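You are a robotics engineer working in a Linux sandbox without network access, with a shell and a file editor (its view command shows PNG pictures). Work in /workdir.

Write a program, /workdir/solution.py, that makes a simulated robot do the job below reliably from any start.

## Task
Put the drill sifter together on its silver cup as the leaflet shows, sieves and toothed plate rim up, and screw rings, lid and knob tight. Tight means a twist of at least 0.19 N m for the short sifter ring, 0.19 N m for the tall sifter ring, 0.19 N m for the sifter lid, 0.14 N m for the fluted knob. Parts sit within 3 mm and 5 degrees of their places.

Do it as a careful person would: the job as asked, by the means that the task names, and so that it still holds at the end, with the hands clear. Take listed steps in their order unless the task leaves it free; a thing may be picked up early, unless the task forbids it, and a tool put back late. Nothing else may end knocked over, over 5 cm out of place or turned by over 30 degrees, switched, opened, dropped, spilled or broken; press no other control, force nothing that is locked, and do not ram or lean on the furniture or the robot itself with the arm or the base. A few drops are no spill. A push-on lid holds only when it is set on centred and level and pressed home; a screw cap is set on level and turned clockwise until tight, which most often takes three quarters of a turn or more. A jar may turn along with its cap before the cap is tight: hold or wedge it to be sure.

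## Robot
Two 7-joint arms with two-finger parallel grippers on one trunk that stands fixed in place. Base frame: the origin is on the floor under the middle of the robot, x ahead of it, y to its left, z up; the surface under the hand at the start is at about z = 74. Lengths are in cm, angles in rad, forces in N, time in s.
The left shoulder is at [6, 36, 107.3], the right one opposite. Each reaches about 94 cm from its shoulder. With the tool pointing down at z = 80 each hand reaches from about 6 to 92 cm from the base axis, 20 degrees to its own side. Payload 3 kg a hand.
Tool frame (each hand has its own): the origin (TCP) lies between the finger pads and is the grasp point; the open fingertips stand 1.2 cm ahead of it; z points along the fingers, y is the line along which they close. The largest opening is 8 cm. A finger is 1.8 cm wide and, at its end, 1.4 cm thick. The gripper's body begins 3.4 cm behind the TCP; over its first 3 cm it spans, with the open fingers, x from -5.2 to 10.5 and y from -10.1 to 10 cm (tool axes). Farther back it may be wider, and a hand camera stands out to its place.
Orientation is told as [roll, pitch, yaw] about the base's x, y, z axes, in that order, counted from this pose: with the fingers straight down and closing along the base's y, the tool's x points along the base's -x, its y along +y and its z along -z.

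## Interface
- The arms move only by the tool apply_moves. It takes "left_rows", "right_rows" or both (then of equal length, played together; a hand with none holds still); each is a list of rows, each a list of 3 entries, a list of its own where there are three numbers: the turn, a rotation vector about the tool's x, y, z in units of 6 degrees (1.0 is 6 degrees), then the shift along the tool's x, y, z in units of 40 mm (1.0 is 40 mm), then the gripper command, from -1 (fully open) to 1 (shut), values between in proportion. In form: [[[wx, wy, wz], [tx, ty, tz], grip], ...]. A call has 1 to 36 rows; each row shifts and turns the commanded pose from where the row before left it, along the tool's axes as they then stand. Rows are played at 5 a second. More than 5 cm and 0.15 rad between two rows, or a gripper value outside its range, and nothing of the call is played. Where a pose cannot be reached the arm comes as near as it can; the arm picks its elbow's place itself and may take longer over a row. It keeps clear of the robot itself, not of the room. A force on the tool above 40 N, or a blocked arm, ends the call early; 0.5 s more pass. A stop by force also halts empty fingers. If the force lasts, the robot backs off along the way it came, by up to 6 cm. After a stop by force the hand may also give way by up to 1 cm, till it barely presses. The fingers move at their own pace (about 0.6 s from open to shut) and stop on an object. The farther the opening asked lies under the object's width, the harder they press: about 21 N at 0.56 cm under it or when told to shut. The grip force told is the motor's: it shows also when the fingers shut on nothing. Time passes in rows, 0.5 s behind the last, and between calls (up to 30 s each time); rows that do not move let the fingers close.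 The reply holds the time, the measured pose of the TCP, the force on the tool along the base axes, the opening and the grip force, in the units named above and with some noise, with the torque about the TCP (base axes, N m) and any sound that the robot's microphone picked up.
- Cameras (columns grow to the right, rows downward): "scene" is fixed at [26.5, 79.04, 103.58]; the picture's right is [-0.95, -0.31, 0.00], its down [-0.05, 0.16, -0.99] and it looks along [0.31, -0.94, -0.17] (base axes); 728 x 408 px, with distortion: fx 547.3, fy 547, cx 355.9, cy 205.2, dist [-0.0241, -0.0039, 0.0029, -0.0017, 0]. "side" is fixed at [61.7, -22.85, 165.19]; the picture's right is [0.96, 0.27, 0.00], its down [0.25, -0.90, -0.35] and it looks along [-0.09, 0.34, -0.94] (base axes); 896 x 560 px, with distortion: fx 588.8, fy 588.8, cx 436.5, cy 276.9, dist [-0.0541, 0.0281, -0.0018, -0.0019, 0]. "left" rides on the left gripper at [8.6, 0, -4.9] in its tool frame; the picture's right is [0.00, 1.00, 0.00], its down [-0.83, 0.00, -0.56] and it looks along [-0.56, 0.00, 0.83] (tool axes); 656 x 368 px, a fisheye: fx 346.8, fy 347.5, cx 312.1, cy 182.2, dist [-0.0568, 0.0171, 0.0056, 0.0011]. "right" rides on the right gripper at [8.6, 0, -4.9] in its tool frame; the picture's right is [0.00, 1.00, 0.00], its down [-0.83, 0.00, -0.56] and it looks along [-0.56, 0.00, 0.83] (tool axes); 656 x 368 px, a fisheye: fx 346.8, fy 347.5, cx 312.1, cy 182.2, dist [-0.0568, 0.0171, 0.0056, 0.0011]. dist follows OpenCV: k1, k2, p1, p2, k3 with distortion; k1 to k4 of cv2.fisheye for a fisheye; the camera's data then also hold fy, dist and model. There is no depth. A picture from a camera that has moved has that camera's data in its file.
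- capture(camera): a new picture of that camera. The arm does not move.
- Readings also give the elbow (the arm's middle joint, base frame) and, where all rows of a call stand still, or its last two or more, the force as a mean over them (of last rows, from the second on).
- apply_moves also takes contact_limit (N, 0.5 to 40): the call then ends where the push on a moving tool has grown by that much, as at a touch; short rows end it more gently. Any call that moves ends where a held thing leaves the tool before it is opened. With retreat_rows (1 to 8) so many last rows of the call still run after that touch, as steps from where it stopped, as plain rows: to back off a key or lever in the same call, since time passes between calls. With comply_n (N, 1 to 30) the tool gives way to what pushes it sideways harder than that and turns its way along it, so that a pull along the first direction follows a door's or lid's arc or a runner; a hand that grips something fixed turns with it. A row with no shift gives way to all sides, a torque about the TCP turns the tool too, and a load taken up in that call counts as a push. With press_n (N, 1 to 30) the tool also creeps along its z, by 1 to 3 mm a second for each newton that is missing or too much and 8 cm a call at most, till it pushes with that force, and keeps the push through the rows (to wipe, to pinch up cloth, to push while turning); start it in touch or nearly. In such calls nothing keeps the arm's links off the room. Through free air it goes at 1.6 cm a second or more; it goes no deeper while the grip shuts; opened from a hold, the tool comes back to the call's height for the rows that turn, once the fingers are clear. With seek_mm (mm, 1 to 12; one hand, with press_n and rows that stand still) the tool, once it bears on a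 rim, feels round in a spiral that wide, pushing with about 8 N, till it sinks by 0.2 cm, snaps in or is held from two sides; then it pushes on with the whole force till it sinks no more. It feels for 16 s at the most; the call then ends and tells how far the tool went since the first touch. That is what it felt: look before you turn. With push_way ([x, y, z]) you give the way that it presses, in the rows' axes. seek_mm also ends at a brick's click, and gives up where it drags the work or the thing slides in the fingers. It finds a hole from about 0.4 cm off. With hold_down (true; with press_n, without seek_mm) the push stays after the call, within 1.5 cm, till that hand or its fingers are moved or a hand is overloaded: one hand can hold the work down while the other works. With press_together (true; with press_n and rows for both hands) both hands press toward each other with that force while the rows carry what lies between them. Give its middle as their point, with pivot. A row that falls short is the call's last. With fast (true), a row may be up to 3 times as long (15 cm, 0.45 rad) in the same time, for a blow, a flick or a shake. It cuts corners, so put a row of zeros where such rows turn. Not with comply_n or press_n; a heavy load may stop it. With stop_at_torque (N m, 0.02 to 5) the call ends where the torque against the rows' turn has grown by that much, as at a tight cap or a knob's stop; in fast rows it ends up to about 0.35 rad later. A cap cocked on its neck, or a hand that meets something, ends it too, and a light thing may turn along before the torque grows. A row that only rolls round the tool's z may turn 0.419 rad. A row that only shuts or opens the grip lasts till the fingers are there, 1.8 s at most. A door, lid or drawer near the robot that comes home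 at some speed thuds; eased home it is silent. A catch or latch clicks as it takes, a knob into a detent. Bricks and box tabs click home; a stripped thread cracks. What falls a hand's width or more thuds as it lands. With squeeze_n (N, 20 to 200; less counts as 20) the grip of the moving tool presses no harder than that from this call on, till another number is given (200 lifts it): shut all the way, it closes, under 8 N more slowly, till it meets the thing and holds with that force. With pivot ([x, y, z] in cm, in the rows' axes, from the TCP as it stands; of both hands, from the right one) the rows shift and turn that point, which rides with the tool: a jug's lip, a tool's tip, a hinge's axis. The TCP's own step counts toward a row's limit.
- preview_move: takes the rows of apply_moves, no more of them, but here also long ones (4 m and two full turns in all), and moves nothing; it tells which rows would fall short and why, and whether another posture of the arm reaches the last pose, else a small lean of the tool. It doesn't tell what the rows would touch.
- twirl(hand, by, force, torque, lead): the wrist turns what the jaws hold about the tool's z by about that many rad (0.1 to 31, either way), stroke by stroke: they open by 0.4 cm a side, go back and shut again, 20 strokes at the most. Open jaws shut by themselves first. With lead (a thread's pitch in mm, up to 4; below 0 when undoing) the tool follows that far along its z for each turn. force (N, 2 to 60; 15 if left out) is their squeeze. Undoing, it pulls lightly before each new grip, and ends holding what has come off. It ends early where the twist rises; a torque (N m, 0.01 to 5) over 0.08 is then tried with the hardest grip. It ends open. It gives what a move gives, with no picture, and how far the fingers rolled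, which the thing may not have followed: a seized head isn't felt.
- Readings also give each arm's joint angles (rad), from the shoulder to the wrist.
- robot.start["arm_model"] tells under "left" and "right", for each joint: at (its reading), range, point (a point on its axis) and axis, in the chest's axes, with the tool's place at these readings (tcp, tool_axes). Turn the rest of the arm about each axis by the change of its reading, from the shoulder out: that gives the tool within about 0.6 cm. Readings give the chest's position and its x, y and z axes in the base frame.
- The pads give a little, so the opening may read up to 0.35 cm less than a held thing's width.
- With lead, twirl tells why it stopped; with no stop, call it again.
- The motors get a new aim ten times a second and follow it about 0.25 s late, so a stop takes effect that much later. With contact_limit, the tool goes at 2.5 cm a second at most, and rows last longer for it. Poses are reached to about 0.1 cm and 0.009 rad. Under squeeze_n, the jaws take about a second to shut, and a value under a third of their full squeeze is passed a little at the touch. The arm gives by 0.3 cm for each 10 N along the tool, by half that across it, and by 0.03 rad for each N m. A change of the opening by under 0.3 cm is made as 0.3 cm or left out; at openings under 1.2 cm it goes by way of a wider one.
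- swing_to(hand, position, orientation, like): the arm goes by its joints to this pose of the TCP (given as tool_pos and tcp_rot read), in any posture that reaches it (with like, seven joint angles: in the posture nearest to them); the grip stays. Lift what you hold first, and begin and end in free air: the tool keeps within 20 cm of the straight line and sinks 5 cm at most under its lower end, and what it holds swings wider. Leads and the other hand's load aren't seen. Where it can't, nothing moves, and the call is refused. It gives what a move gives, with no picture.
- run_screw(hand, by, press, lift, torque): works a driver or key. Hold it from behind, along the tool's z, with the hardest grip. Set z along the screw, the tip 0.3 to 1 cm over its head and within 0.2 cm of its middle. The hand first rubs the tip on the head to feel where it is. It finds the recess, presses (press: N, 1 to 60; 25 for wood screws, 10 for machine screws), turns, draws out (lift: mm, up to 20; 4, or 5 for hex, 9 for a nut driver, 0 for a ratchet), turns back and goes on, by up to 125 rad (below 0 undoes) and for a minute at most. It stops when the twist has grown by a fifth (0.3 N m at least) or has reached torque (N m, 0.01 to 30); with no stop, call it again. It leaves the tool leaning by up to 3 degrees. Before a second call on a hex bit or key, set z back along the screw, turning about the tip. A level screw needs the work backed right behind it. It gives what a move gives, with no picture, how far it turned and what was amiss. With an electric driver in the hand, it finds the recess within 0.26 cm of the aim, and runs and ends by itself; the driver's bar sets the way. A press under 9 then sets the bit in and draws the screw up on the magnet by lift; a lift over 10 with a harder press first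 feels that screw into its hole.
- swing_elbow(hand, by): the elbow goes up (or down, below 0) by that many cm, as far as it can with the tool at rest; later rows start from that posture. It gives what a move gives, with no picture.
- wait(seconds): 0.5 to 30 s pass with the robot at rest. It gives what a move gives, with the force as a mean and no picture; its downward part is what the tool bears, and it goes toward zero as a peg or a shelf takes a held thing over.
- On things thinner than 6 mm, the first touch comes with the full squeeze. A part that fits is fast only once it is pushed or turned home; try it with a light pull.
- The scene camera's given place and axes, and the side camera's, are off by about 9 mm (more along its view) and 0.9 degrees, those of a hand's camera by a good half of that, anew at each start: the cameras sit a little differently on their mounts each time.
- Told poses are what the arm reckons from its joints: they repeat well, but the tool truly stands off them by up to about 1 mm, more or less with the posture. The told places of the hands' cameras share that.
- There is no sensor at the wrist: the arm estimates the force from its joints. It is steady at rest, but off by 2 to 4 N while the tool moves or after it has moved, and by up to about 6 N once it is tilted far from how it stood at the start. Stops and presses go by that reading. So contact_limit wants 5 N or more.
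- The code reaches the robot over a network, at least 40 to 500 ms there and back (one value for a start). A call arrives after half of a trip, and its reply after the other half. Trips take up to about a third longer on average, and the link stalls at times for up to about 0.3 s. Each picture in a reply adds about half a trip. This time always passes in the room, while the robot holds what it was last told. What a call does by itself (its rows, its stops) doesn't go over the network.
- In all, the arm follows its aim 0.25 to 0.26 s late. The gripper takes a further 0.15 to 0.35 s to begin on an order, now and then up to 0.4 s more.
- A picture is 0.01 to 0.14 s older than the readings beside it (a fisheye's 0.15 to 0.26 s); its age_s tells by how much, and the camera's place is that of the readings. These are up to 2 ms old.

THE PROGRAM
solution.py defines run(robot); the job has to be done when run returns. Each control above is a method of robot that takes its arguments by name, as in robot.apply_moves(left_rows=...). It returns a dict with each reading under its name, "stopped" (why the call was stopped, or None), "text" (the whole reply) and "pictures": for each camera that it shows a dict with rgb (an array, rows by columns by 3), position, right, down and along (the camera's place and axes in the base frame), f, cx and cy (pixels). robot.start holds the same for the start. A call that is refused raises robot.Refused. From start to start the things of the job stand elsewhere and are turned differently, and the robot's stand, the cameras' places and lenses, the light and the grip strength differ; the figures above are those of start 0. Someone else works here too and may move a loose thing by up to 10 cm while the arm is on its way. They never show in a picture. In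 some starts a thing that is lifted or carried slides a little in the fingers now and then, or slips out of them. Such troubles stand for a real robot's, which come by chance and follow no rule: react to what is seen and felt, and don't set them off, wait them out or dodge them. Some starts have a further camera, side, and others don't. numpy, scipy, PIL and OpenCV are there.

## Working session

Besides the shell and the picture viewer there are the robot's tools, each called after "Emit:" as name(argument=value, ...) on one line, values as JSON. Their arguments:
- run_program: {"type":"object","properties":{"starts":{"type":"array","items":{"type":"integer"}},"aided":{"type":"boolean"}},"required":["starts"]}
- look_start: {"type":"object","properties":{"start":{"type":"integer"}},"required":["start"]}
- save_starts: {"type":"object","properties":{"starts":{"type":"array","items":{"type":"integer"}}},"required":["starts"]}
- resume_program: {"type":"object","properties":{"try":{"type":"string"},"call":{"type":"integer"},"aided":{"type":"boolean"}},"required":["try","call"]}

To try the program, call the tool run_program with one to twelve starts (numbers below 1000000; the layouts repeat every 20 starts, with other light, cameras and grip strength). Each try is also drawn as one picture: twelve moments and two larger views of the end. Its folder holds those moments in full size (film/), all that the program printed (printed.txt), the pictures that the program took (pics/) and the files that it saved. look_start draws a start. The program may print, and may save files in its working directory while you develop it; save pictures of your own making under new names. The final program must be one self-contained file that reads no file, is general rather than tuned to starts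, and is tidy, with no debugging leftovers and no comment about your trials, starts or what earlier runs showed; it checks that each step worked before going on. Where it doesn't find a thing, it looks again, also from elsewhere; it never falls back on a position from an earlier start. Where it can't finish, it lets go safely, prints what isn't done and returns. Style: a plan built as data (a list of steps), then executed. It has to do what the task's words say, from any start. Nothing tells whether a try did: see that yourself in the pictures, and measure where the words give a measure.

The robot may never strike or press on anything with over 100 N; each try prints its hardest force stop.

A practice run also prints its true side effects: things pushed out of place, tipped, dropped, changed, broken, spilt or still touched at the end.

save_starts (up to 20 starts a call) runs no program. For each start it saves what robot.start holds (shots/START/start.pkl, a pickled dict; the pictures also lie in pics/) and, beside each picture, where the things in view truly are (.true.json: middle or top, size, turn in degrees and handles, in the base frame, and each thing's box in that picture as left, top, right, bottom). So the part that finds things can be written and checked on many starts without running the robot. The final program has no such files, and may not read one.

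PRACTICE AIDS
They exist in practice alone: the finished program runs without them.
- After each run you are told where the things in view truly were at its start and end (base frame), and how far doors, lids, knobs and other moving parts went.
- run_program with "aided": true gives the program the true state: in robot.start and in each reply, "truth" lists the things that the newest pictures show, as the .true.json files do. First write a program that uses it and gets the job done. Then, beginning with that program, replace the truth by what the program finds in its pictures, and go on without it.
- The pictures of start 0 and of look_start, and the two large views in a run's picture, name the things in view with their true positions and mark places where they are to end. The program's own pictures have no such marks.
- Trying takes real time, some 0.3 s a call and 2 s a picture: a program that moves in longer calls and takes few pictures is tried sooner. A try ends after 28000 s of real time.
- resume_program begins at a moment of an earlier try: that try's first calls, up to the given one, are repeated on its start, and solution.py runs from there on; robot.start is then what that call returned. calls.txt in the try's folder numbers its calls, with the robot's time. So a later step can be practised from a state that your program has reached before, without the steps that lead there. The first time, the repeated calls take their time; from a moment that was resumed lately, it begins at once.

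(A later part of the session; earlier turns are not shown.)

```bash
cd /workdir; ls runs/034_start110 | head; ls runs/034_start110/pics | wc -l; ls runs/034_start110/pics | tail -32 | tr '\n' ' '; echo; tail -125 runs/034_start110/calls.txt | awk '{printf "%s:%s:%s ", $1,$2,substr($4,1,1)}'
```

```text
calls.txt
film
film.png
pics
printed.txt
solution.py
218
375_left.json 375_left.png 381_left.json 381_left.png 384_left.json 384_left.png 390_left.json 390_left.png 396_left.json 396_left.png 403_left.json 403_left.png 409_left.json 409_left.png 415_left.json 415_left.png 422_left.json 422_left.png 428_left.json 428_left.png 435_left.json 435_left.png 441_left.json 441_left.png 447_left.json 447_left.png 453_left.json 453_left.png 459_left.json 459_left.png 466_left.json 466_left.png 
298:516.5:a 299:518.2:a 300:519.2:a 301:524.4:a 302:532.6:a 303:533.8:a 304:535.0:a 305:539.6:a 306:539.8:c 307:542.8:a 308:542.9:c 309:546.4:a 310:546.5:c 311:548.6:a 312:548.6:c 313:551.9:a 314:552.0:c 315:556.6:a 316:559.4:a 317:559.5:c 318:561.0:a 319:561.0:c 320:563.5:a 321:563.6:c 322:565.1:a 323:565.2:c 324:568.2:a 325:568.3:c 326:570.2:a 327:570.3:c 328:573.3:a 329:575.0:a 330:577.6:a 331:577.7:c 332:581.2:a 333:583.8:a 334:585.0:a 335:586.2:a 336:586.3:c 337:588.0:a 338:589.0:a 339:589.0:c 340:591.4:a 341:593.7:a 342:594.6:a 343:595.9:a 344:596.8:a 345:596.9:c 346:599.4:a 347:604.8:a 348:606.0:a 349:609.2:a 350:610.2:a 351:610.3:c 352:612.8:a 353:617.4:a 354:618.6:a 355:621.8:a 356:622.8:a 357:622.9:c 358:625.2:a 359:629.8:a 360:631.0:a 361:634.2:a 362:635.2:a 363:635.3:c 364:637.6:a 365:642.2:a 366:643.4:a 367:646.6:a 368:647.6:a 369:647.7:c 370:650.2:a 371:656.4:a 372:657.5:a 373:660.9:a 374:661.9:a 375:662.0:c 376:664.4:a 377:670.6:a 378:671.8:a 379:675.0:a 380:676.0:a 381:676.1:c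 382:678.4:a 383:683.0:a 384:684.2:a 385:686.8:a 386:687.8:a 387:687.9:c 388:690.4:a 389:691.9:a 390:692.9:a 391:693.7:a 392:694.7:a 393:694.8:c 394:697.0:a 395:700.0:a 396:701.2:a 397:702.4:a 398:703.4:a 399:703.5:c 400:706.0:a 401:710.2:a 402:711.6:a 403:712.9:a 404:713.9:a 405:714.0:c 406:716.5:a 407:717.9:a 408:718.9:a 409:719.6:a 410:720.6:a 411:720.7:c 412:723.2:a 413:726.2:a 414:727.4:a 415:728.6:a 416:729.6:a 417:729.7:c 418:732.0:a 419:733.4:a 420:734.4:a 421:735.6:a 422:738.6:a 
```

View /workdir/runs/034_start110/film.png

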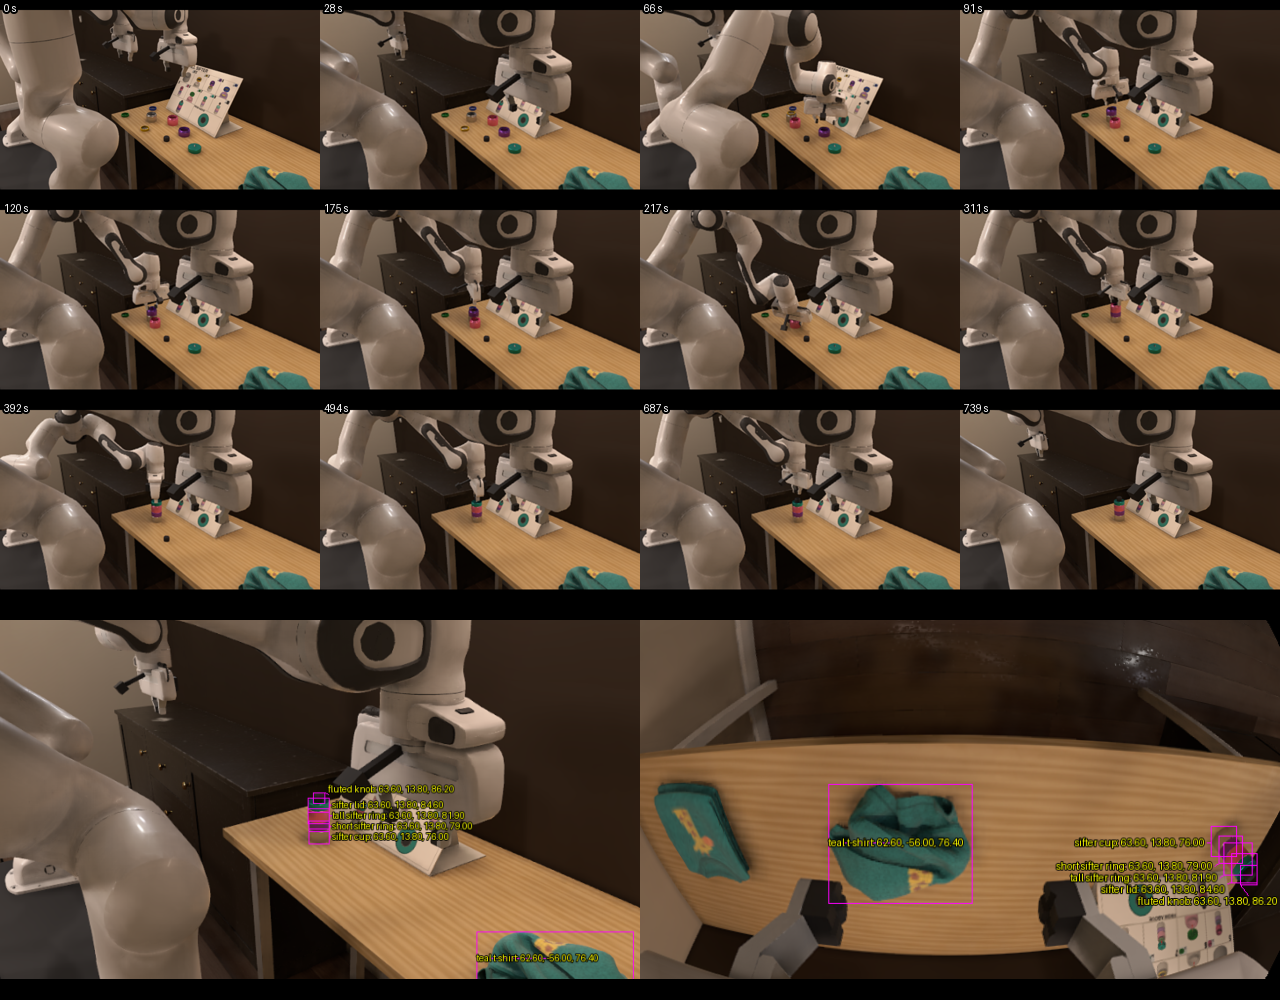

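```bash
cd /workdir; ls; ls dev | head -100; cat dev/build.sh; ls runs 2>/dev/null | tail -20
```

```text
dev
pics
runs
shots
solution.py
start0
view
build.sh
common.py
d.py
data.py
e1.py
e2.py
e3.py
e4.py
e5.py
e6.py
ed.py
last.sh
lib0.py
main.py
old
p1_head.py
p2_vision.py
p3_move.py
p4_job.py
show.sh
t1.py
t2.py
t3.py
t4.py
t5.py
t6.py
u1.py
u10.py
u11.py
u12.py
u13.py
u14.py
u15.py
u16.py
u17.py
u18.py
u19.py
u2.py
u20.py
u21.py
u22.py
u23.py
u24.py
u25.py
u26.py
u27.py
u28.py
u29.py
u3.py
u30.py
u31.py
u32.py
u33.py
u34.py
u35.py
u36.py
u37.py
u38.py
u39.py
u4.py
u40.py
u5.py
u6.py
u7.py
u8.py
u9.pkl
u9.py
wrap.py
x1.py
x2.py
x3.py
x4.py
x5.py
#!/bin/bash
cd /workdir/dev; cat p1_head.py p2_vision.py p3_move.py p4_job.py > main.py
if [ "$1" = final ]; then cp main.py ../solution.py; else cat main.py $1 wrap.py > ../solution.py; fi
python -m pyflakes main.py 2>/dev/null; python -c "exec(open('/workdir/solution.py').read())"
033_start14
033_start15
033_start17
033_start2
033_start23
033_start5
033_start7
033_start9
034_start100
034_start101
034_start102
034_start103
034_start104
034_start105
034_start106
034_start107
034_start108
034_start109
034_start110
034_start111
```

```bash
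cd /workdir; cat dev/p1_head.py; cat dev/p4_job.py
```

```text
"""Assemble the drill sifter on its silver cup and screw it tight.

Lengths are in cm, angles in rad, forces in N. A part's place is the middle of its foot.
"""
import collections
import contextlib
import copy
from dataclasses import dataclass, replace

import cv2
import numpy as np
from scipy.optimize import least_squares
from scipy.spatial.transform import Rotation

TABLE = 74.0
TURN = 2 * np.pi
UP = np.array([0.0, 0.0, 1.0])


# ---------------------------------------------------------------- parts and plan

@dataclass(frozen=True)
class Thread:
    length: float       # the turn from the first touch to tight
    face: float         # height over the part's foot of the face that the fingertips drive
    spread: float       # the opening that puts the fingertips on that face


@dataclass(frozen=True)
class Part:
    name: str
    colour: str
    outline: tuple      # the cylinders that show in its colour: (radius, from height, to height)
    radius: float
    height: float
    hold: float         # height of the TCP over its foot when it is gripped
    seat: float         # height of its foot over the table in the finished sifter
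    thread: Thread = None


DISC = ((2.186, 0.09, 1.075),)
CUP = Part('cup', 'silver', ((2.73, 3.36, 3.4), (2.42, 3.4, 4.12)), 2.8, 4.1, 2.6, 0.0)
FINE = Part('fine sieve', 'yellow', DISC, 2.2, 1.2, 1.9, 3.6)
SHORT = Part('short ring', 'purple', ((2.76, 0.05, 2.41), (2.467, 2.41, 3.07)), 2.8, 3.1, 2.1, 3.4,
             Thread(3 * TURN, 3.1, 3.6))
COARSE = Part('coarse sieve', 'blue', DISC, 2.2, 1.2, 1.9, 6.0)
TALL = Part('tall ring', 'pink', ((2.79, 0.07, 3.33), (2.467, 3.33, 4.08)), 2.8, 4.1, 3.0, 5.8,
            Thread(3 * TURN, 4.1, 3.6))
PLATE = Part('toothed plate', 'green', DISC, 2.2, 1.2, 1.9, 9.4)
LID = Part('lid', 'teal', ((2.75, 0.01, 1.845),), 2.8, 2.8, 1.7, 9.2, Thread(3 * TURN, 2.0, 4.0))
KNOB = Part('knob', 'black', ((1.33, 0.03, 1.86),), 1.4, 2.0, 1.8, 11.15, Thread(6 * TURN, 2.0, 1.6))
PARTS = (CUP, FINE, SHORT, COARSE, TALL, PLATE, LID, KNOB)
THREAD_DEPTH = 0.6      # by this much a screwed part sinks from its first touch

PLAN = [
    ('survey', None),
    ('put_on', FINE),
    ('put_on', SHORT),
    ('screw_tight', SHORT),
    ('put_on', COARSE),
    ('put_on', TALL),
    ('screw_tight', TALL),
    ('put_on', PLATE),
    ('put_on', LID),
    ('screw_tight', LID),
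    ('put_on', KNOB),
    ('screw_tight', KNOB),
]
TRIES = 8               # for each step


class Trouble(Exception):
    """A step did not go as it should; it may be tried again."""


# ---------------------------------------------------------------- the job

LOOK_HEIGHT = 5.0       # over the grip, for a close look
CARRY_HEIGHT = 5.5      # of a carried part over the table: it clears the loose parts
PEEK_HEIGHT = 8.0       # of a carried part over the stack, for the camera to see past it
HOVER = 1.5             # the least gap over the stack
RUN_PUSH, TIGHT_PUSH = 22, 29   # the push holds the cup on the table against the twist
TEST_TWIST = 0.21       # N m: a little over the most that any part has to bear
PECKS = [(0, 0), (0.17, 0), (-0.17, 0), (0, 0.17), (0, -0.17)]
SEARCH_ORDER = (SHORT, LID, COARSE, FINE, PLATE, TALL, CUP, KNOB)   # the least mistakable first
SHARPEST = (PLATE, COARSE, LID, TALL, SHORT, FINE, KNOB)            # the best outline first
VANTAGES = [  # x, y toward the hand's own side, z, pitch
    [(46, 20, 108, 0.33), (50, 20, 108, 0.0), (50, -12, 108, 0.0), (46, -12, 108, 0.33)],
    [(38, 4, 106, 0.35), (55, 4, 105, 0.25), (55, 32, 105, 0.25), (38, 32, 106, 0.35)],
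    [(44, -22, 112, 0.15), (60, -8, 108, 0.35), (62, 18, 108, 0.35)],
]


def gap_for(part):
    """The opening with which the fingers pass a part."""
    return 2 * part.radius + 1.4


class Room:
    """What is known of the table and the things on it, and where that leaves room for the hands."""

    def __init__(self, robot):
        self.hands = [Hand(robot, 'left'), Hand(robot, 'right')]
        self.hand = self.hands[0]       # the one at work; the other rests
        self.grasp = None
        self.table = None
        self.furniture = []
        self.places = {}                # of the cup and the loose parts
        self.upset = set()              # the loose parts that may not stand upright
        self.examined = set()           # those that were found upright from several sides
        self.missed = set()             # those that a close look has failed to show
        self.built = [CUP]              # the stack, from the bottom up
        self.tight = set()
        self.rise = 0.0                 # of the topmost screwed part over its tight height

    @property
    def idle(self):
        return self.hands[self.hand is self.hands[0]]

    @property
    def site(self):
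        return self.places[CUP][:2]

    def stack_top(self, built=None):
        top = (built or self.built)[-1]
        return TABLE + top.seat + top.height

    def landmark(self, part=CUP):
        """The shape by which a part is found, and the height of its foot; the stack is found by its top."""
        if part != CUP:
            return part, TABLE
        top = LID if self.built[-1] == KNOB else self.built[-1]
        return top, TABLE + top.seat + (self.rise if top.thread and top not in self.tight else 0)

    def hold(self, part):
        """The height at which a part is gripped; the stack hangs by its topmost ring."""
        if part != CUP:
            return part.hold
        return max(ring.seat + ring.hold for ring in self.built if ring.radius == CUP.radius)

    def loose(self):
        return [part for part in self.places if part not in self.built]

    def unstacked(self):
        """The parts that are still by themselves; the cup is one while it is bare."""
        return PARTS[len(self.built):] if len(self.built) > 1 else PARTS

    def things(self, without=None, site=None, built=None):
        """The parts as posts: as they stand, or as they would with another site or a taller stack."""
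        built, posts = built or self.built, []
        for part in self.loose():
            x, y, z = self.places[part]
            if part != without and part not in built:
                posts.append((x, y, part.radius + 1, z + 2 * part.radius) if part in self.upset
                             else (x, y, part.radius, z + part.height))
        if CUP in self.places and without != CUP:
            posts.append((*(self.site if site is None else site[:2]), CUP.radius, self.stack_top(built)))
        return posts

    def posts(self, without=None, site=None, built=None):
        return self.furniture + self.things(without, site, built)

    def on_table(self, place):
        """How far a place lies inside the table's edge."""
        return cv2.pointPolygonTest(self.table, (float(place[0]), float(place[1])), True)

    def table_grid(self, step, margin):
        grid = np.mgrid[24:90:step, -44:50:step].reshape(2, -1).T
        grid = grid[distance(grid[:, None], self.furniture).min(1) > 2]
        return np.array([(*spot, TABLE) for spot in grid if self.on_table(spot) > margin])

    def open_spots(self, part, near):
        """Spots for a part, the best first: apart from the rest, in both hands' reach and near by."""
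        spots, posts = self.table_grid(2, 6), np.array(self.posts(part))
        spacing = np.minimum(distance(spots[:, None], posts).min(1), 13)
        strain = sum(hand.strain(spots) for hand in self.hands)
        return spots[np.argsort(0.5 * strain + 0.08 * distance(spots, near) - spacing)]

    def routes(self, start, goal):
        """Ways from one pose to another, the most wanted first."""
        def level(of, z):
            return raised(of, max(z - of[2], 0))

        length, depth = distance(start, goal), self.grasp.depth if self.grasp else FINGERTIP
        routes = [[start, goal]] if length < 3 and np.linalg.norm((goal - start)[3:]) < 0.3 else []
        if self.grasp and length > 3:
            low, climb = max(TABLE + CARRY_HEIGHT + depth, min(start[2], goal[2])), max(1 - 14 / length, 0.2)
            across, things = unit(np.cross(UP, (goal - start)[:3])), np.reshape(self.things(self.grasp.part), (-1, 4))
            carries = []
            for aside in (0, -4, 4, -8, 8, -12, 12):
                vias = [start + (goal - start) * share + pose(across * aside, 0) for share in (0.2, climb)]
                route = [start, level(start, low), *(raised(via, low - via[2]) for via in vias), level(goal, low), goal]
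                overhead = np.maximum(7 - distance(along_route(route[1:])[:, None], things), 0).sum()
                if aside == 0 or all(self.on_table(via) > 6 and self.hand.reaches(via) for via in vias):
                    carries.append((overhead + 0.5 * abs(aside), route))
            routes += [route for _, route in sorted(carries, key=lambda carry: carry[0])]
        for z in self.stack_top() + HOVER + depth + np.array([0, 4, 9, 16]):
            up, over = level(start, z), level(goal, z)
            back = (min(start[0], goal[0]) - 10, (start[1] + goal[1]) / 2, z)
            routes.append([start, up, over, goal])
            routes.append([start, up, pose(back, start[3]), pose(back, goal[3]), over, goal])
        return routes

    def travel(self, goal):
        """Take the hand, with what it holds, to a pose by a way that is clear."""
        hand, grasp = self.hand, self.grasp
        posts = self.posts(grasp and grasp.part)
        opening = 2 * grasp.part.radius if grasp else hand.opening
        routes = self.routes(hand.aim, goal)
        wanted = min(1.0, clearance([hand.aim, goal], opening, posts, grasp).min() - 0.05)
        gaps = [min(clearance(along_route(route), opening, posts, grasp).min(), wanted) for route in routes]
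        hand.move(*routes[int(np.argmax(gaps))][1:], step=3.5 if grasp else 4.5)

    def upright_grip(self, part, site, built=None):
        """The room, hand and yaw with which a part is best taken and brought to the site."""
        place, posts = self.places[part], self.posts(part, site, built)
        choices = [(-np.inf, -9.0, None, 0.0)]
        for hand in self.hands:
            if hand.reaches(place) and hand.reaches(site):
                yaws = np.linspace(*hand.yaws(place), 53)
                rooms = clearance([pose(place + UP * self.hold(part), yaw) for yaw in yaws], gap_for(part), posts)
                best = np.argmax(np.minimum(rooms, 2.0) - 0.3 * np.abs(yaws - hand.bearing(site)))
                strain = max(hand.strain(place), hand.strain(site))
                appeal = min(rooms[best], 1.5) + 0.4 * (hand is self.hand) - 0.1 * strain
                choices.append((appeal, rooms[best], hand, yaws[best]))
        return max(choices, key=lambda choice: choice[0])[1:]

    def leaning_grip(self, part, lie):
        """The room, hand and pose with which a part is best gripped as it lies, to stand it up."""
        axis = lie.axis if lie.axis[2] > -0.6 else -lie.axis
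        back = max((part.hold - part.height / 2) * abs(axis[2]), 0.3)
        choices = [(-np.inf, -9.0, None, None)]
        for hand in (hand for hand in self.hands if hand.reaches(lie.middle)):
            grips = np.array([drawn_back(pitched(lie.middle, yaw, pitch), back)
                              for yaw in np.linspace(*hand.yaws(lie.middle), 53)
                              for pitch in np.linspace(-0.45, 0.45, 7)])
            x, y, z = (axis @ frame(grips)).T
            tilt = np.arctan2(x, z)
            rooms = clearance(grips, gap_for(part), self.posts(part))
            appeal = (4 * np.minimum(rooms, 0.8) - 2 * np.abs(tilt + np.clip(-tilt, *PITCHES)) - 0.5 * np.abs(tilt)
                      - 20 * np.maximum(np.abs(y) - 0.06, 0) - 2 * np.linalg.norm(grips[:, 4:], axis=1) ** 2
                      - 0.05 * np.abs(grips[:, 3] - hand.bearing(lie.middle)) + 0.1 * (hand is self.hand)
                      - 0.1 * hand.strain(lie.middle))
            best = np.argmax(appeal)
            choices.append((appeal[best], rooms[best], hand, grips[best]))
        return max(choices, key=lambda choice: choice[0])[1:]

    def resting_pose(self, spots):
        """The pose that stands what is held on one of these spots, as upright as the table allows."""
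        hand, grasp = self.hand, self.grasp
        tilt = np.arctan2(grasp.axis[0], grasp.axis[2])
        wanted = -tilt if abs(tilt) < 2.2 else np.pi * np.sign(tilt) - tilt
        pitch = next((pitch for pitch in np.linspace(np.clip(wanted, *PITCHES), 0, 12)
                      if clearance(grasp.resting(UP * TABLE, 0, pitch), 8, [])[0] > 0.5), 0)
        poses = []
        for spot in [spot for spot in spots if hand.reaches(spot)][:30]:
            if abs(pitch) > 0.3:        # the wrist leans best across the arm
                yaws = hand.bearing(spot) - hand.sign * np.pi / 2 + np.array([0, 0.3, -0.3])
            else:
                yaws = sorted(np.linspace(*hand.yaws(spot), 27), key=lambda yaw: abs(yaw - hand.aim[3]))
            poses += [grasp.resting(spot, yaw, pitch) for yaw in yaws]
        rooms = clearance(poses, gap_for(grasp.part), self.posts(grasp.part), table=False)
        return poses[int(np.argmax(np.minimum(rooms, 1.5)))]

    def lack_at(self, site, ahead):
        """By how much the room falls short with the stack at this site, now or also for the parts ahead."""
        spin = [pose((*site[:2], self.stack_top() + FINGERTIP), yaw) for yaw in np.linspace(-np.pi, np.pi, 32)]
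        rooms = [clearance(spin, 7, self.posts(CUP)).min(), self.on_table(site) - 3.5,
                 1 - 0.12 * min(hand.strain(site) for hand in self.hands)]
        rooms += [self.upright_grip(PARTS[i], site, PARTS[:i])[0] for i in range(len(self.built), len(PARTS))
                  if ahead and PARTS[i] in self.places]
        return np.maximum((1.0 if ahead else 0.4) - np.array(rooms), 0).sum()


class Eyes(Room):
    """Finding things with the hands' cameras."""

    def use(self, hand):
        """Give the work to this hand."""
        self.hand.unwind()
        if hand is not self.hand:
            self.travel(self.hand.rest)
            self.hand = hand
        if not hand.calibrated:
            self.calibrate()

    def reach_for(self, place):
        """Give the work to a hand that reaches this place well."""
        self.use(min(self.hands, key=lambda hand: (not hand.reaches(place), hand.strain(place) - (hand is self.hand))))

    def spot_parts(self, views):
        """The places of the stack and of the loose parts that these views show standing upright."""
        low, high = np.maximum(self.table.min(0) - 2, -44), self.table.max(0) + 2
        places, posts = {}, []
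        for part in (part for part in SEARCH_ORDER if part not in self.built[1:]):
            shape, z = self.landmark(part)
            found = [view.find(shape, z, (low + high) / 2, (high - low) / 2, posts) for view in views]
            found = [(seen.match - 0.004 * distance(seen.foot, view.origin), *seen.foot[:2])
                     for seen, view in zip(found, views) if seen and self.on_table(seen.foot) > -1.5]
< truncated lines 300-457 >
... self.examined and not looks_upright(view, part, seen):
                    self.upset.add(part)
                    raise Trouble(f'the {part.name} may not stand upright')
                self.close_fingers(part, pose(foot + UP * self.hold(part), yaw), foot, (0, 0))
                return
        raise Trouble(f'there is no room to take the {part.name}')

    def release(self):
        """Open the fingers, and note the part where they leave it."""
        hand, grasp = self.hand, self.grasp
        now = hand.measured()
        self.places[grasp.part] = now[:3] + frame(now) @ grasp.middle - UP * grasp.part.height / 2
        self.grasp = None
        hand.grip(gap_for(grasp.part))

    def set_down(self, spots):
        """Put what is held on the first of these spots that has room."""
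        hand, part = self.hand, self.grasp.part
        goal = self.resting_pose(spots)
        self.travel(raised(goal, max(CARRY_HEIGHT, hand.aim[2] - goal[2])))
        before = np.inf
        while goal[2] + 1.2 < hand.aim[2] < before - 0.4:       # an early touch has to come twice
            before = hand.aim[2]
            hand.lower(raised(goal, 0.8), feel=1.4, limit=8 + 6 * np.linalg.norm(goal[4:]))
        self.release()
        if part != CUP and hand.aim[2] > goal[2] + 3:           # the stack has hung on its thread
            self.places[CUP][:2] = self.places[part][:2]
        else:
            self.places[part][2] = TABLE
        hand.move(drawn_back(hand.aim, LOOK_HEIGHT))

    def turn_over(self):
        """Pass a part that is held upside down to the other hand, which faces this one."""
        giver, taker, part = self.hand, self.idle, self.grasp.part
        middle = np.array([max(48, self.table[:, 0].min() + 9), 0, 102])

        def beside(hand):
            return pose(middle + (0, 12 * hand.sign, 0), -np.pi / 4)

        def facing(hand):
            return drawn_back(pose(middle, -np.pi / 4, (-hand.sign * np.pi / 2, 0)), part.hold - part.height / 2)

        self.travel(beside(giver))
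        giver.move(facing(giver))
        try:
            taker.opening = 8.0
            taker.move(drawn_back(facing(taker), 8))
            if not taker.lower(facing(taker), limit=14):
                taker.grip(0)
            if not taker.holds(part):
                raise Trouble(f'the {part.name} could not be passed on')
            self.hand, self.grasp = taker, Grasp(part, -UP * part.hold, np.zeros(2))
        finally:
            self.idle.grip(8.0)
            self.idle.move(drawn_back(self.idle.aim, 8), self.idle.rest)
            self.hand.move(beside(self.hand))

    def shift(self, part, lie):
        """Grip a part as it lies, and stand it on an open spot, as upright as one move can."""
        room, hand, grip = self.leaning_grip(part, lie)
        if room < 0.05 or self.hold(part) != part.hold:
            self.clear_round(part)
            return
        self.use(hand)
        hand.opening = gap_for(part)
        self.travel(drawn_back(grip, LOOK_HEIGHT))
        foot, lean = lie.middle - lie.axis * part.height / 2, lean_of(lie.axis)
        offset = np.zeros(3)
        if part != CUP or lie.axis[2] > 0.9:        # a fallen cup shows no outline
            shape, z = self.landmark(part)
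            seen = fit([hand.look()], shape, foot + UP * (z - TABLE), (1, 1, 0.05, 0, 0), lean, gate=0.9)
            if seen.cover < 0.4 or distance(seen.foot, foot) > 1.8:
                raise self.miss(part)
            offset = (seen.foot - foot) * (1, 1, 0)
        self.close_fingers(part, grip + pose(offset, 0), foot + offset, lean)
        hand.move(drawn_back(hand.aim, 3))
        if self.grasp.axis[2] < -0.95:
            self.turn_over()
        self.set_down(self.open_spots(part, lie.middle))

    def clear_round(self, part):
        """Give the fingers room at a part, by moving a neighbour."""
        for other in sorted(self.places, key=lambda other: distance(self.places[other], self.places[part])):
            place = self.places[other]
            if other != part and other not in self.upset and 2 < distance(place, self.places[part]) < 13:
                spots = self.open_spots(other, place)
                if self.upright_grip(other, spots[0])[0] >= 0.3:
                    self.take(other, spots[0])
                    self.set_down(spots)
                    return
        raise Trouble(f'there is no room to take the {part.name}')

    def stand_up(self, part):
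        """See to it that a part stands upright; tells whether it does so in its seat on the stack."""
        for _ in range(6):
            if part not in self.upset:
                return False
            lie = self.examine(part)
            self.places[part] = foot = lie.middle - UP * part.height / 2
            tilt, height = np.linalg.norm(lean_of(lie.axis)), foot[2] - TABLE
            play = 1.3 if part.thread else 0.5
            alone = all(distance(foot, self.places[other]) > 2 for other in self.loose() if other != part)
            if tilt < 0.1 and height < 0.5:
                foot[2] = TABLE
                self.upset.remove(part)
                self.examined.add(part)
            elif alone and tilt < (0.2 if part.thread else 0.1) and -0.5 < height - part.seat < play:
                return True
            else:
                self.shift(part, lie)
        raise Trouble(f'the {part.name} could not be stood up')

    def make_room(self, ahead):
        """Move the stack if that gives room that is lacking."""
        lack = self.lack_at(self.site, ahead)
        if lack == 0:
            return
        spots = [spot for spot in self.open_spots(CUP, self.site)
                 if any(hand.reaches(spot) and hand.reaches(self.site) for hand in self.hands)][:80]
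        lacks = [self.lack_at(spot, ahead=True) for spot in spots]
        if spots and self.lack_at(spots[np.argmin(lacks)], ahead) < lack - 0.15:
            self.take(CUP, spots[np.argmin(lacks)])
            self.set_down([spots[np.argmin(lacks)]])

    def let_go(self):
        """After a trouble: lift the hand, and put down what it still holds."""
        hand, part = self.hand, self.grasp and self.grasp.part
        hand.rows, hand.aim = [], hand.measured()
        hand.add(drawn_back(hand.aim, 4), step=1.5)
        hand.play(guarded=False)
        if part in self.unstacked():
            self.upset.add(part)
        if part and hand.holds(part):
            self.set_down(self.open_spots(part, hand.aim))
        elif part:
            self.release()
            over_stack = part != CUP and distance(self.places[part], self.site) < 7
            self.places[part][2] = self.stack_top() if over_stack else TABLE


class Job(Handling):
    """The steps of the plan."""

    def __init__(self, robot):
        super().__init__(robot)
        self.turned = {}                # how far each part was turned since it was set on

    def is_done(self, action, part):
        if action == 'survey':
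            return CUP in self.places and all(hand.calibrated for hand in self.hands)
        return part in (self.tight if action == 'screw_tight' else self.built)

    def survey(self, _):
        """Find the table, the leaflet and the parts, and how the hands' cameras sit."""
        self.idle.move(self.idle.rest)
        self.look_over()
        self.use(self.hand)
        self.use(self.idle)

    def seat(self, part):
        """Fetch a part and let it go in its seat on the stack.

        A ring or the lid is let go just over its thread: held, it would jerk the stack as the
        thread takes, and toss the disc under it.
        """
        self.make_room(ahead=len(self.built) == 1)
        top, scout = self.stack_top(), self.upright_grip(part, self.site)[1]
        if scout:       # the empty hand gets closer to the stack, and so finds it more exactly
            self.use(scout)
            self.look_at_stack(lambda site: pose((*site, top + LOOK_HEIGHT), scout.bearing(self.site)))
        scouted = self.places[CUP]
        self.take(part, self.site)
        hand = self.hand
        bottom = TABLE + part.seat + (THREAD_DEPTH if part.thread else 0)
        over_disc = self.built[-1].outline == DISC

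        def over(site, z):
            return self.grasp.upright((*site, z), hand.bearing(self.site))

        def height():
            now = hand.measured()
            return (now[:3] + frame(now) @ self.grasp.foot)[2] - bottom

        for again in (False, True):
            self.follow_slide(self.look_at_stack(lambda site: over(site, top + PEEK_HEIGHT)))
            if hand is scout and not again and distance(self.site, scouted) < 0.25:
                self.places[CUP] = scouted
            hand.lower(over(self.site, top + HOVER))
            for offset in PECKS if over_disc else PECKS[:1]:
                site = self.site + about_z(hand.bearing(self.site))[:2, :2] @ offset
                hand.add(over(site, top + 0.5), step=0.5)
                touched = hand.lower(over(site, top + 0.2), top + 0.2 - bottom + (-0.35 if over_disc else 0.5), limit=6)
                if touched and not over_disc and height() > 0.15:
                    hand.add_rest(3)
                    hand.play(press_n=6, seek_mm=4)
                if (touched or over_disc) and height() < (0.58 if part.thread else 0.15):
                    self.release()
                    self.turned[part] = 0.0
                    return
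                hand.lift(over(site, top + 0.5)[2])
        raise Trouble(f'the {part.name} does not go into its seat')

    def sits(self, part):
        """Whether the part that was just let go sits level on the stack."""
        hand, z = self.hand, TABLE + part.seat + (THREAD_DEPTH if part.thread else 0)
        hand.move(raised(hand.aim, LOOK_HEIGHT))
        view = hand.look()
        level = fit([view], part, (*self.places[part][:2], z), (1, 1, 0.02, 0, 0), gate=0.9)
        self.places[part][:2] = level.foot[:2]
        if part == KNOB:        # its shadow blurs its lean
            return level.cover > 0.6 and distance(level.foot, self.site) < 0.6
        seen = fit([view], part, level.foot, (0.5, 0.5, 0.3, 0.1, 0.1))
        return seen.cover > 0.55 and abs(seen.foot[2] - z) < 0.5 and np.linalg.norm(seen.lean) < 0.12

    def put_on(self, part):
        """Lay a disc into the neck of the stack, or set a part on the start of its thread."""
        self.stand_up(CUP)
        if not self.stand_up(part):
            self.seat(part)
            if not self.sits(part):
                self.upset.add(part)
                if not self.stand_up(part):
                    raise Trouble(f'the {part.name} did not stay in its seat')
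        self.places[CUP][:2] = self.places.pop(part)[:2]
        self.upset.discard(part)
        self.built.append(part)
        if part.thread:
            self.rise = THREAD_DEPTH * max(1 - self.turned.setdefault(part, 0.0) / part.thread.length, 0)

    def screw_tight(self, part):
        """Run the topmost part down its thread, wring it, and try that it resists."""
        if self.turned[part] > TURN:        # only then does the stack hang on it
            self.make_room(ahead=False)
        self.reach_for(self.site)
        for _ in range(12):
            left = part.thread.length - self.turned[part]
            if left > 0.5:
                self.stroke(part, RUN_PUSH, min(left, 2 * ROLL_SPAN), stop_at_torque=0.25)
        wrung = False
        for _ in range(16):
            resists = self.stroke(part, TIGHT_PUSH, 1.0, stop_at_torque=TEST_TWIST) < 0.5
            resists = resists and 'torque' in self.hand.stop
            if resists and wrung:
                break
            wrung = resists and self.stroke(part, TIGHT_PUSH, 1.0) > 0.8
        else:
            raise Trouble(f'the {part.name} does not get tight')
        if self.rise > 0.2:
            raise Trouble(f'the {part.name} jams before it is down')
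        self.tight.add(part)

    def stroke(self, part, push, angle, **options):
        """Press the fingertips on the part and turn clockwise; gives how far they turned."""
        hand, thread = self.hand, part.thread
        face = TABLE + part.seat + self.rise + thread.face + FINGERTIP
        low, high = hand.yaws(self.site)
        yaw = np.clip(hand.bearing(self.site) + angle / 2, low + angle, high)
        if distance(hand.aim, self.site) < 1.5 and hand.aim[2] > face + 2:
            hand.opening = thread.spread
            hand.add_roll(yaw)
            hand.play()
        self.look_at_stack(lambda site: pose((*site, face + 2.5), yaw))
        if hand.opening != thread.spread:
            hand.grip(thread.spread)
        hand.add(pose((*self.site, face + 0.5), yaw), step=0.5)
        hand.add(raised(hand.aim, -0.5 - 0.02 * push), step=0.3)
        aim = hand.aim
        if not hand.play(contact_limit=push):
            hand.aim = aim
        inward = unit(hand.shoulder - self.site) * SPREAD * push
        hand.add(hand.aim + pose((*inward, 0), 0), step=SPREAD * push / 2)
        hand.add_roll(yaw - angle, 0.3 if push == RUN_PUSH else 0.1)
        sunk = face - hand.press(push, **options)
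        turned = yaw - hand.aim[3]
        hand.lift(face + 2.5)
        hand.play()
        if abs(sunk) > 0.6:
            self.doubt_top()
            raise Trouble(f'the {part.name} is not on its thread')
        self.rise -= sunk
        self.turned[part] += turned
        return turned

    def doubt_top(self):
        """Count the topmost part as loose again, so that it is examined before the job goes on."""
        part = self.built.pop()
        self.places[part] = self.places[CUP] + UP * part.seat
        self.upset.add(part)

    def recover(self):
        """After a trouble: let go, and look how things stand now."""
        self.let_go()
        if self.furniture and not self.look_over() and len(self.built) > 1:
            covered = self.upset & set(PARTS[len(self.built):][:1])
            if self.built[-1] not in self.tight and not covered:
                self.doubt_top()


def run(robot):
    job = Job(robot)
    troubles = collections.Counter()
    undone, troubled = PLAN, False
    while undone and troubles[undone[0]] < TRIES:
        action, part = step = undone[0]
        try:
            if troubled:
                job.recover()
            else:
                getattr(job, action)(part)
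            troubled = False
        except (Trouble, robot.Refused) as trouble:
            print(f'{action}: {trouble}')
            troubles[step] += 1
            troubled = True
        undone = [step for step in PLAN if not job.is_done(*step)]
    try:
        job.let_go()
        job.travel(job.hand.rest)
    except (Trouble, robot.Refused) as trouble:
        print(f'withdraw: {trouble}')
    for action, part in undone:
        print('not done:', action, part.name if part else '')
    if not undone:
        print('The sifter is together, and rings, lid and knob are tight.')
```

```bash
cd /workdir; cat runs/034_start110/printed.txt; ls runs/034_start110; sed -n 315,425p runs/034_start110/calls.txt | cut -c1-220
```

```text
put_on: the tall ring is not where it was
put_on: the knob did not stay in its seat
The sifter is together, and rings, lid and knob are tight.
calls.txt
film
film.png
pics
printed.txt
solution.py
315 556.6 s apply_moves
316 559.4 s apply_moves
317 559.5 s capture
318 561.0 s apply_moves
319 561.0 s capture
320 563.5 s apply_moves
321 563.6 s capture
322 565.1 s apply_moves
323 565.2 s capture
324 568.2 s apply_moves
325 568.3 s capture
326 570.2 s apply_moves
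327 570.3 s capture
328 573.3 s apply_moves
329 575.0 s apply_moves
330 577.6 s apply_moves
331 577.7 s capture
332 581.2 s apply_moves
333 583.8 s apply_moves
334 585.0 s apply_moves
335 586.2 s apply_moves
336 586.3 s capture
337 588.0 s apply_moves
338 589.0 s apply_moves
339 589.0 s capture
340 591.4 s apply_moves
341 593.7 s apply_moves
342 594.6 s apply_moves
343 595.9 s apply_moves
344 596.8 s apply_moves
345 596.9 s capture
346 599.4 s apply_moves
347 604.8 s apply_moves
348 606.0 s apply_moves
349 609.2 s apply_moves
350 610.2 s apply_moves
351 610.3 s capture
352 612.8 s apply_moves
353 617.4 s apply_moves
354 618.6 s apply_moves
355 621.8 s apply_moves
356 622.8 s apply_moves
357 622.9 s capture
358 625.2 s apply_moves
359 629.8 s apply_moves
360 631.0 s apply_moves
361 634.2 s apply_moves
362 635.2 s apply_moves
363 635.3 s capture
364 637.6 s apply_moves
365 642.2 s apply_moves
366 643.4 s apply_moves
367 646.6 s apply_moves
368 647.6 s apply_moves
369 647.7 s capture
370 650.2 s apply_moves
371 656.4 s apply_moves
372 657.5 s apply_moves
373 660.9 s apply_moves
374 661.9 s apply_moves
375 662.0 s capture
376 664.4 s apply_moves
377 670.6 s apply_moves
378 671.8 s apply_moves
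379 675.0 s apply_moves
380 676.0 s apply_moves
381 676.1 s capture
382 678.4 s apply_moves
383 683.0 s apply_moves
384 684.2 s apply_moves
385 686.8 s apply_moves
386 687.8 s apply_moves
387 687.9 s capture
388 690.4 s apply_moves
389 691.9 s apply_moves
390 692.9 s apply_moves
391 693.7 s apply_moves
392 694.7 s apply_moves
393 694.8 s capture
394 697.0 s apply_moves
395 700.0 s apply_moves
396 701.2 s apply_moves
397 702.4 s apply_moves
398 703.4 s apply_moves
399 703.5 s capture
400 706.0 s apply_moves
401 710.2 s apply_moves
402 711.6 s apply_moves
403 712.9 s apply_moves
404 713.9 s apply_moves
405 714.0 s capture
406 716.5 s apply_moves
407 717.9 s apply_moves
408 718.9 s apply_moves
409 719.6 s apply_moves
410 720.6 s apply_moves
411 720.7 s capture
412 723.2 s apply_moves
413 726.2 s apply_moves
414 727.4 s apply_moves
415 728.6 s apply_moves
416 729.6 s apply_moves
417 729.7 s capture
418 732.0 s apply_moves
419 733.4 s apply_moves
420 734.4 s apply_moves
421 735.6 s apply_moves
422 738.6 s apply_moves
```

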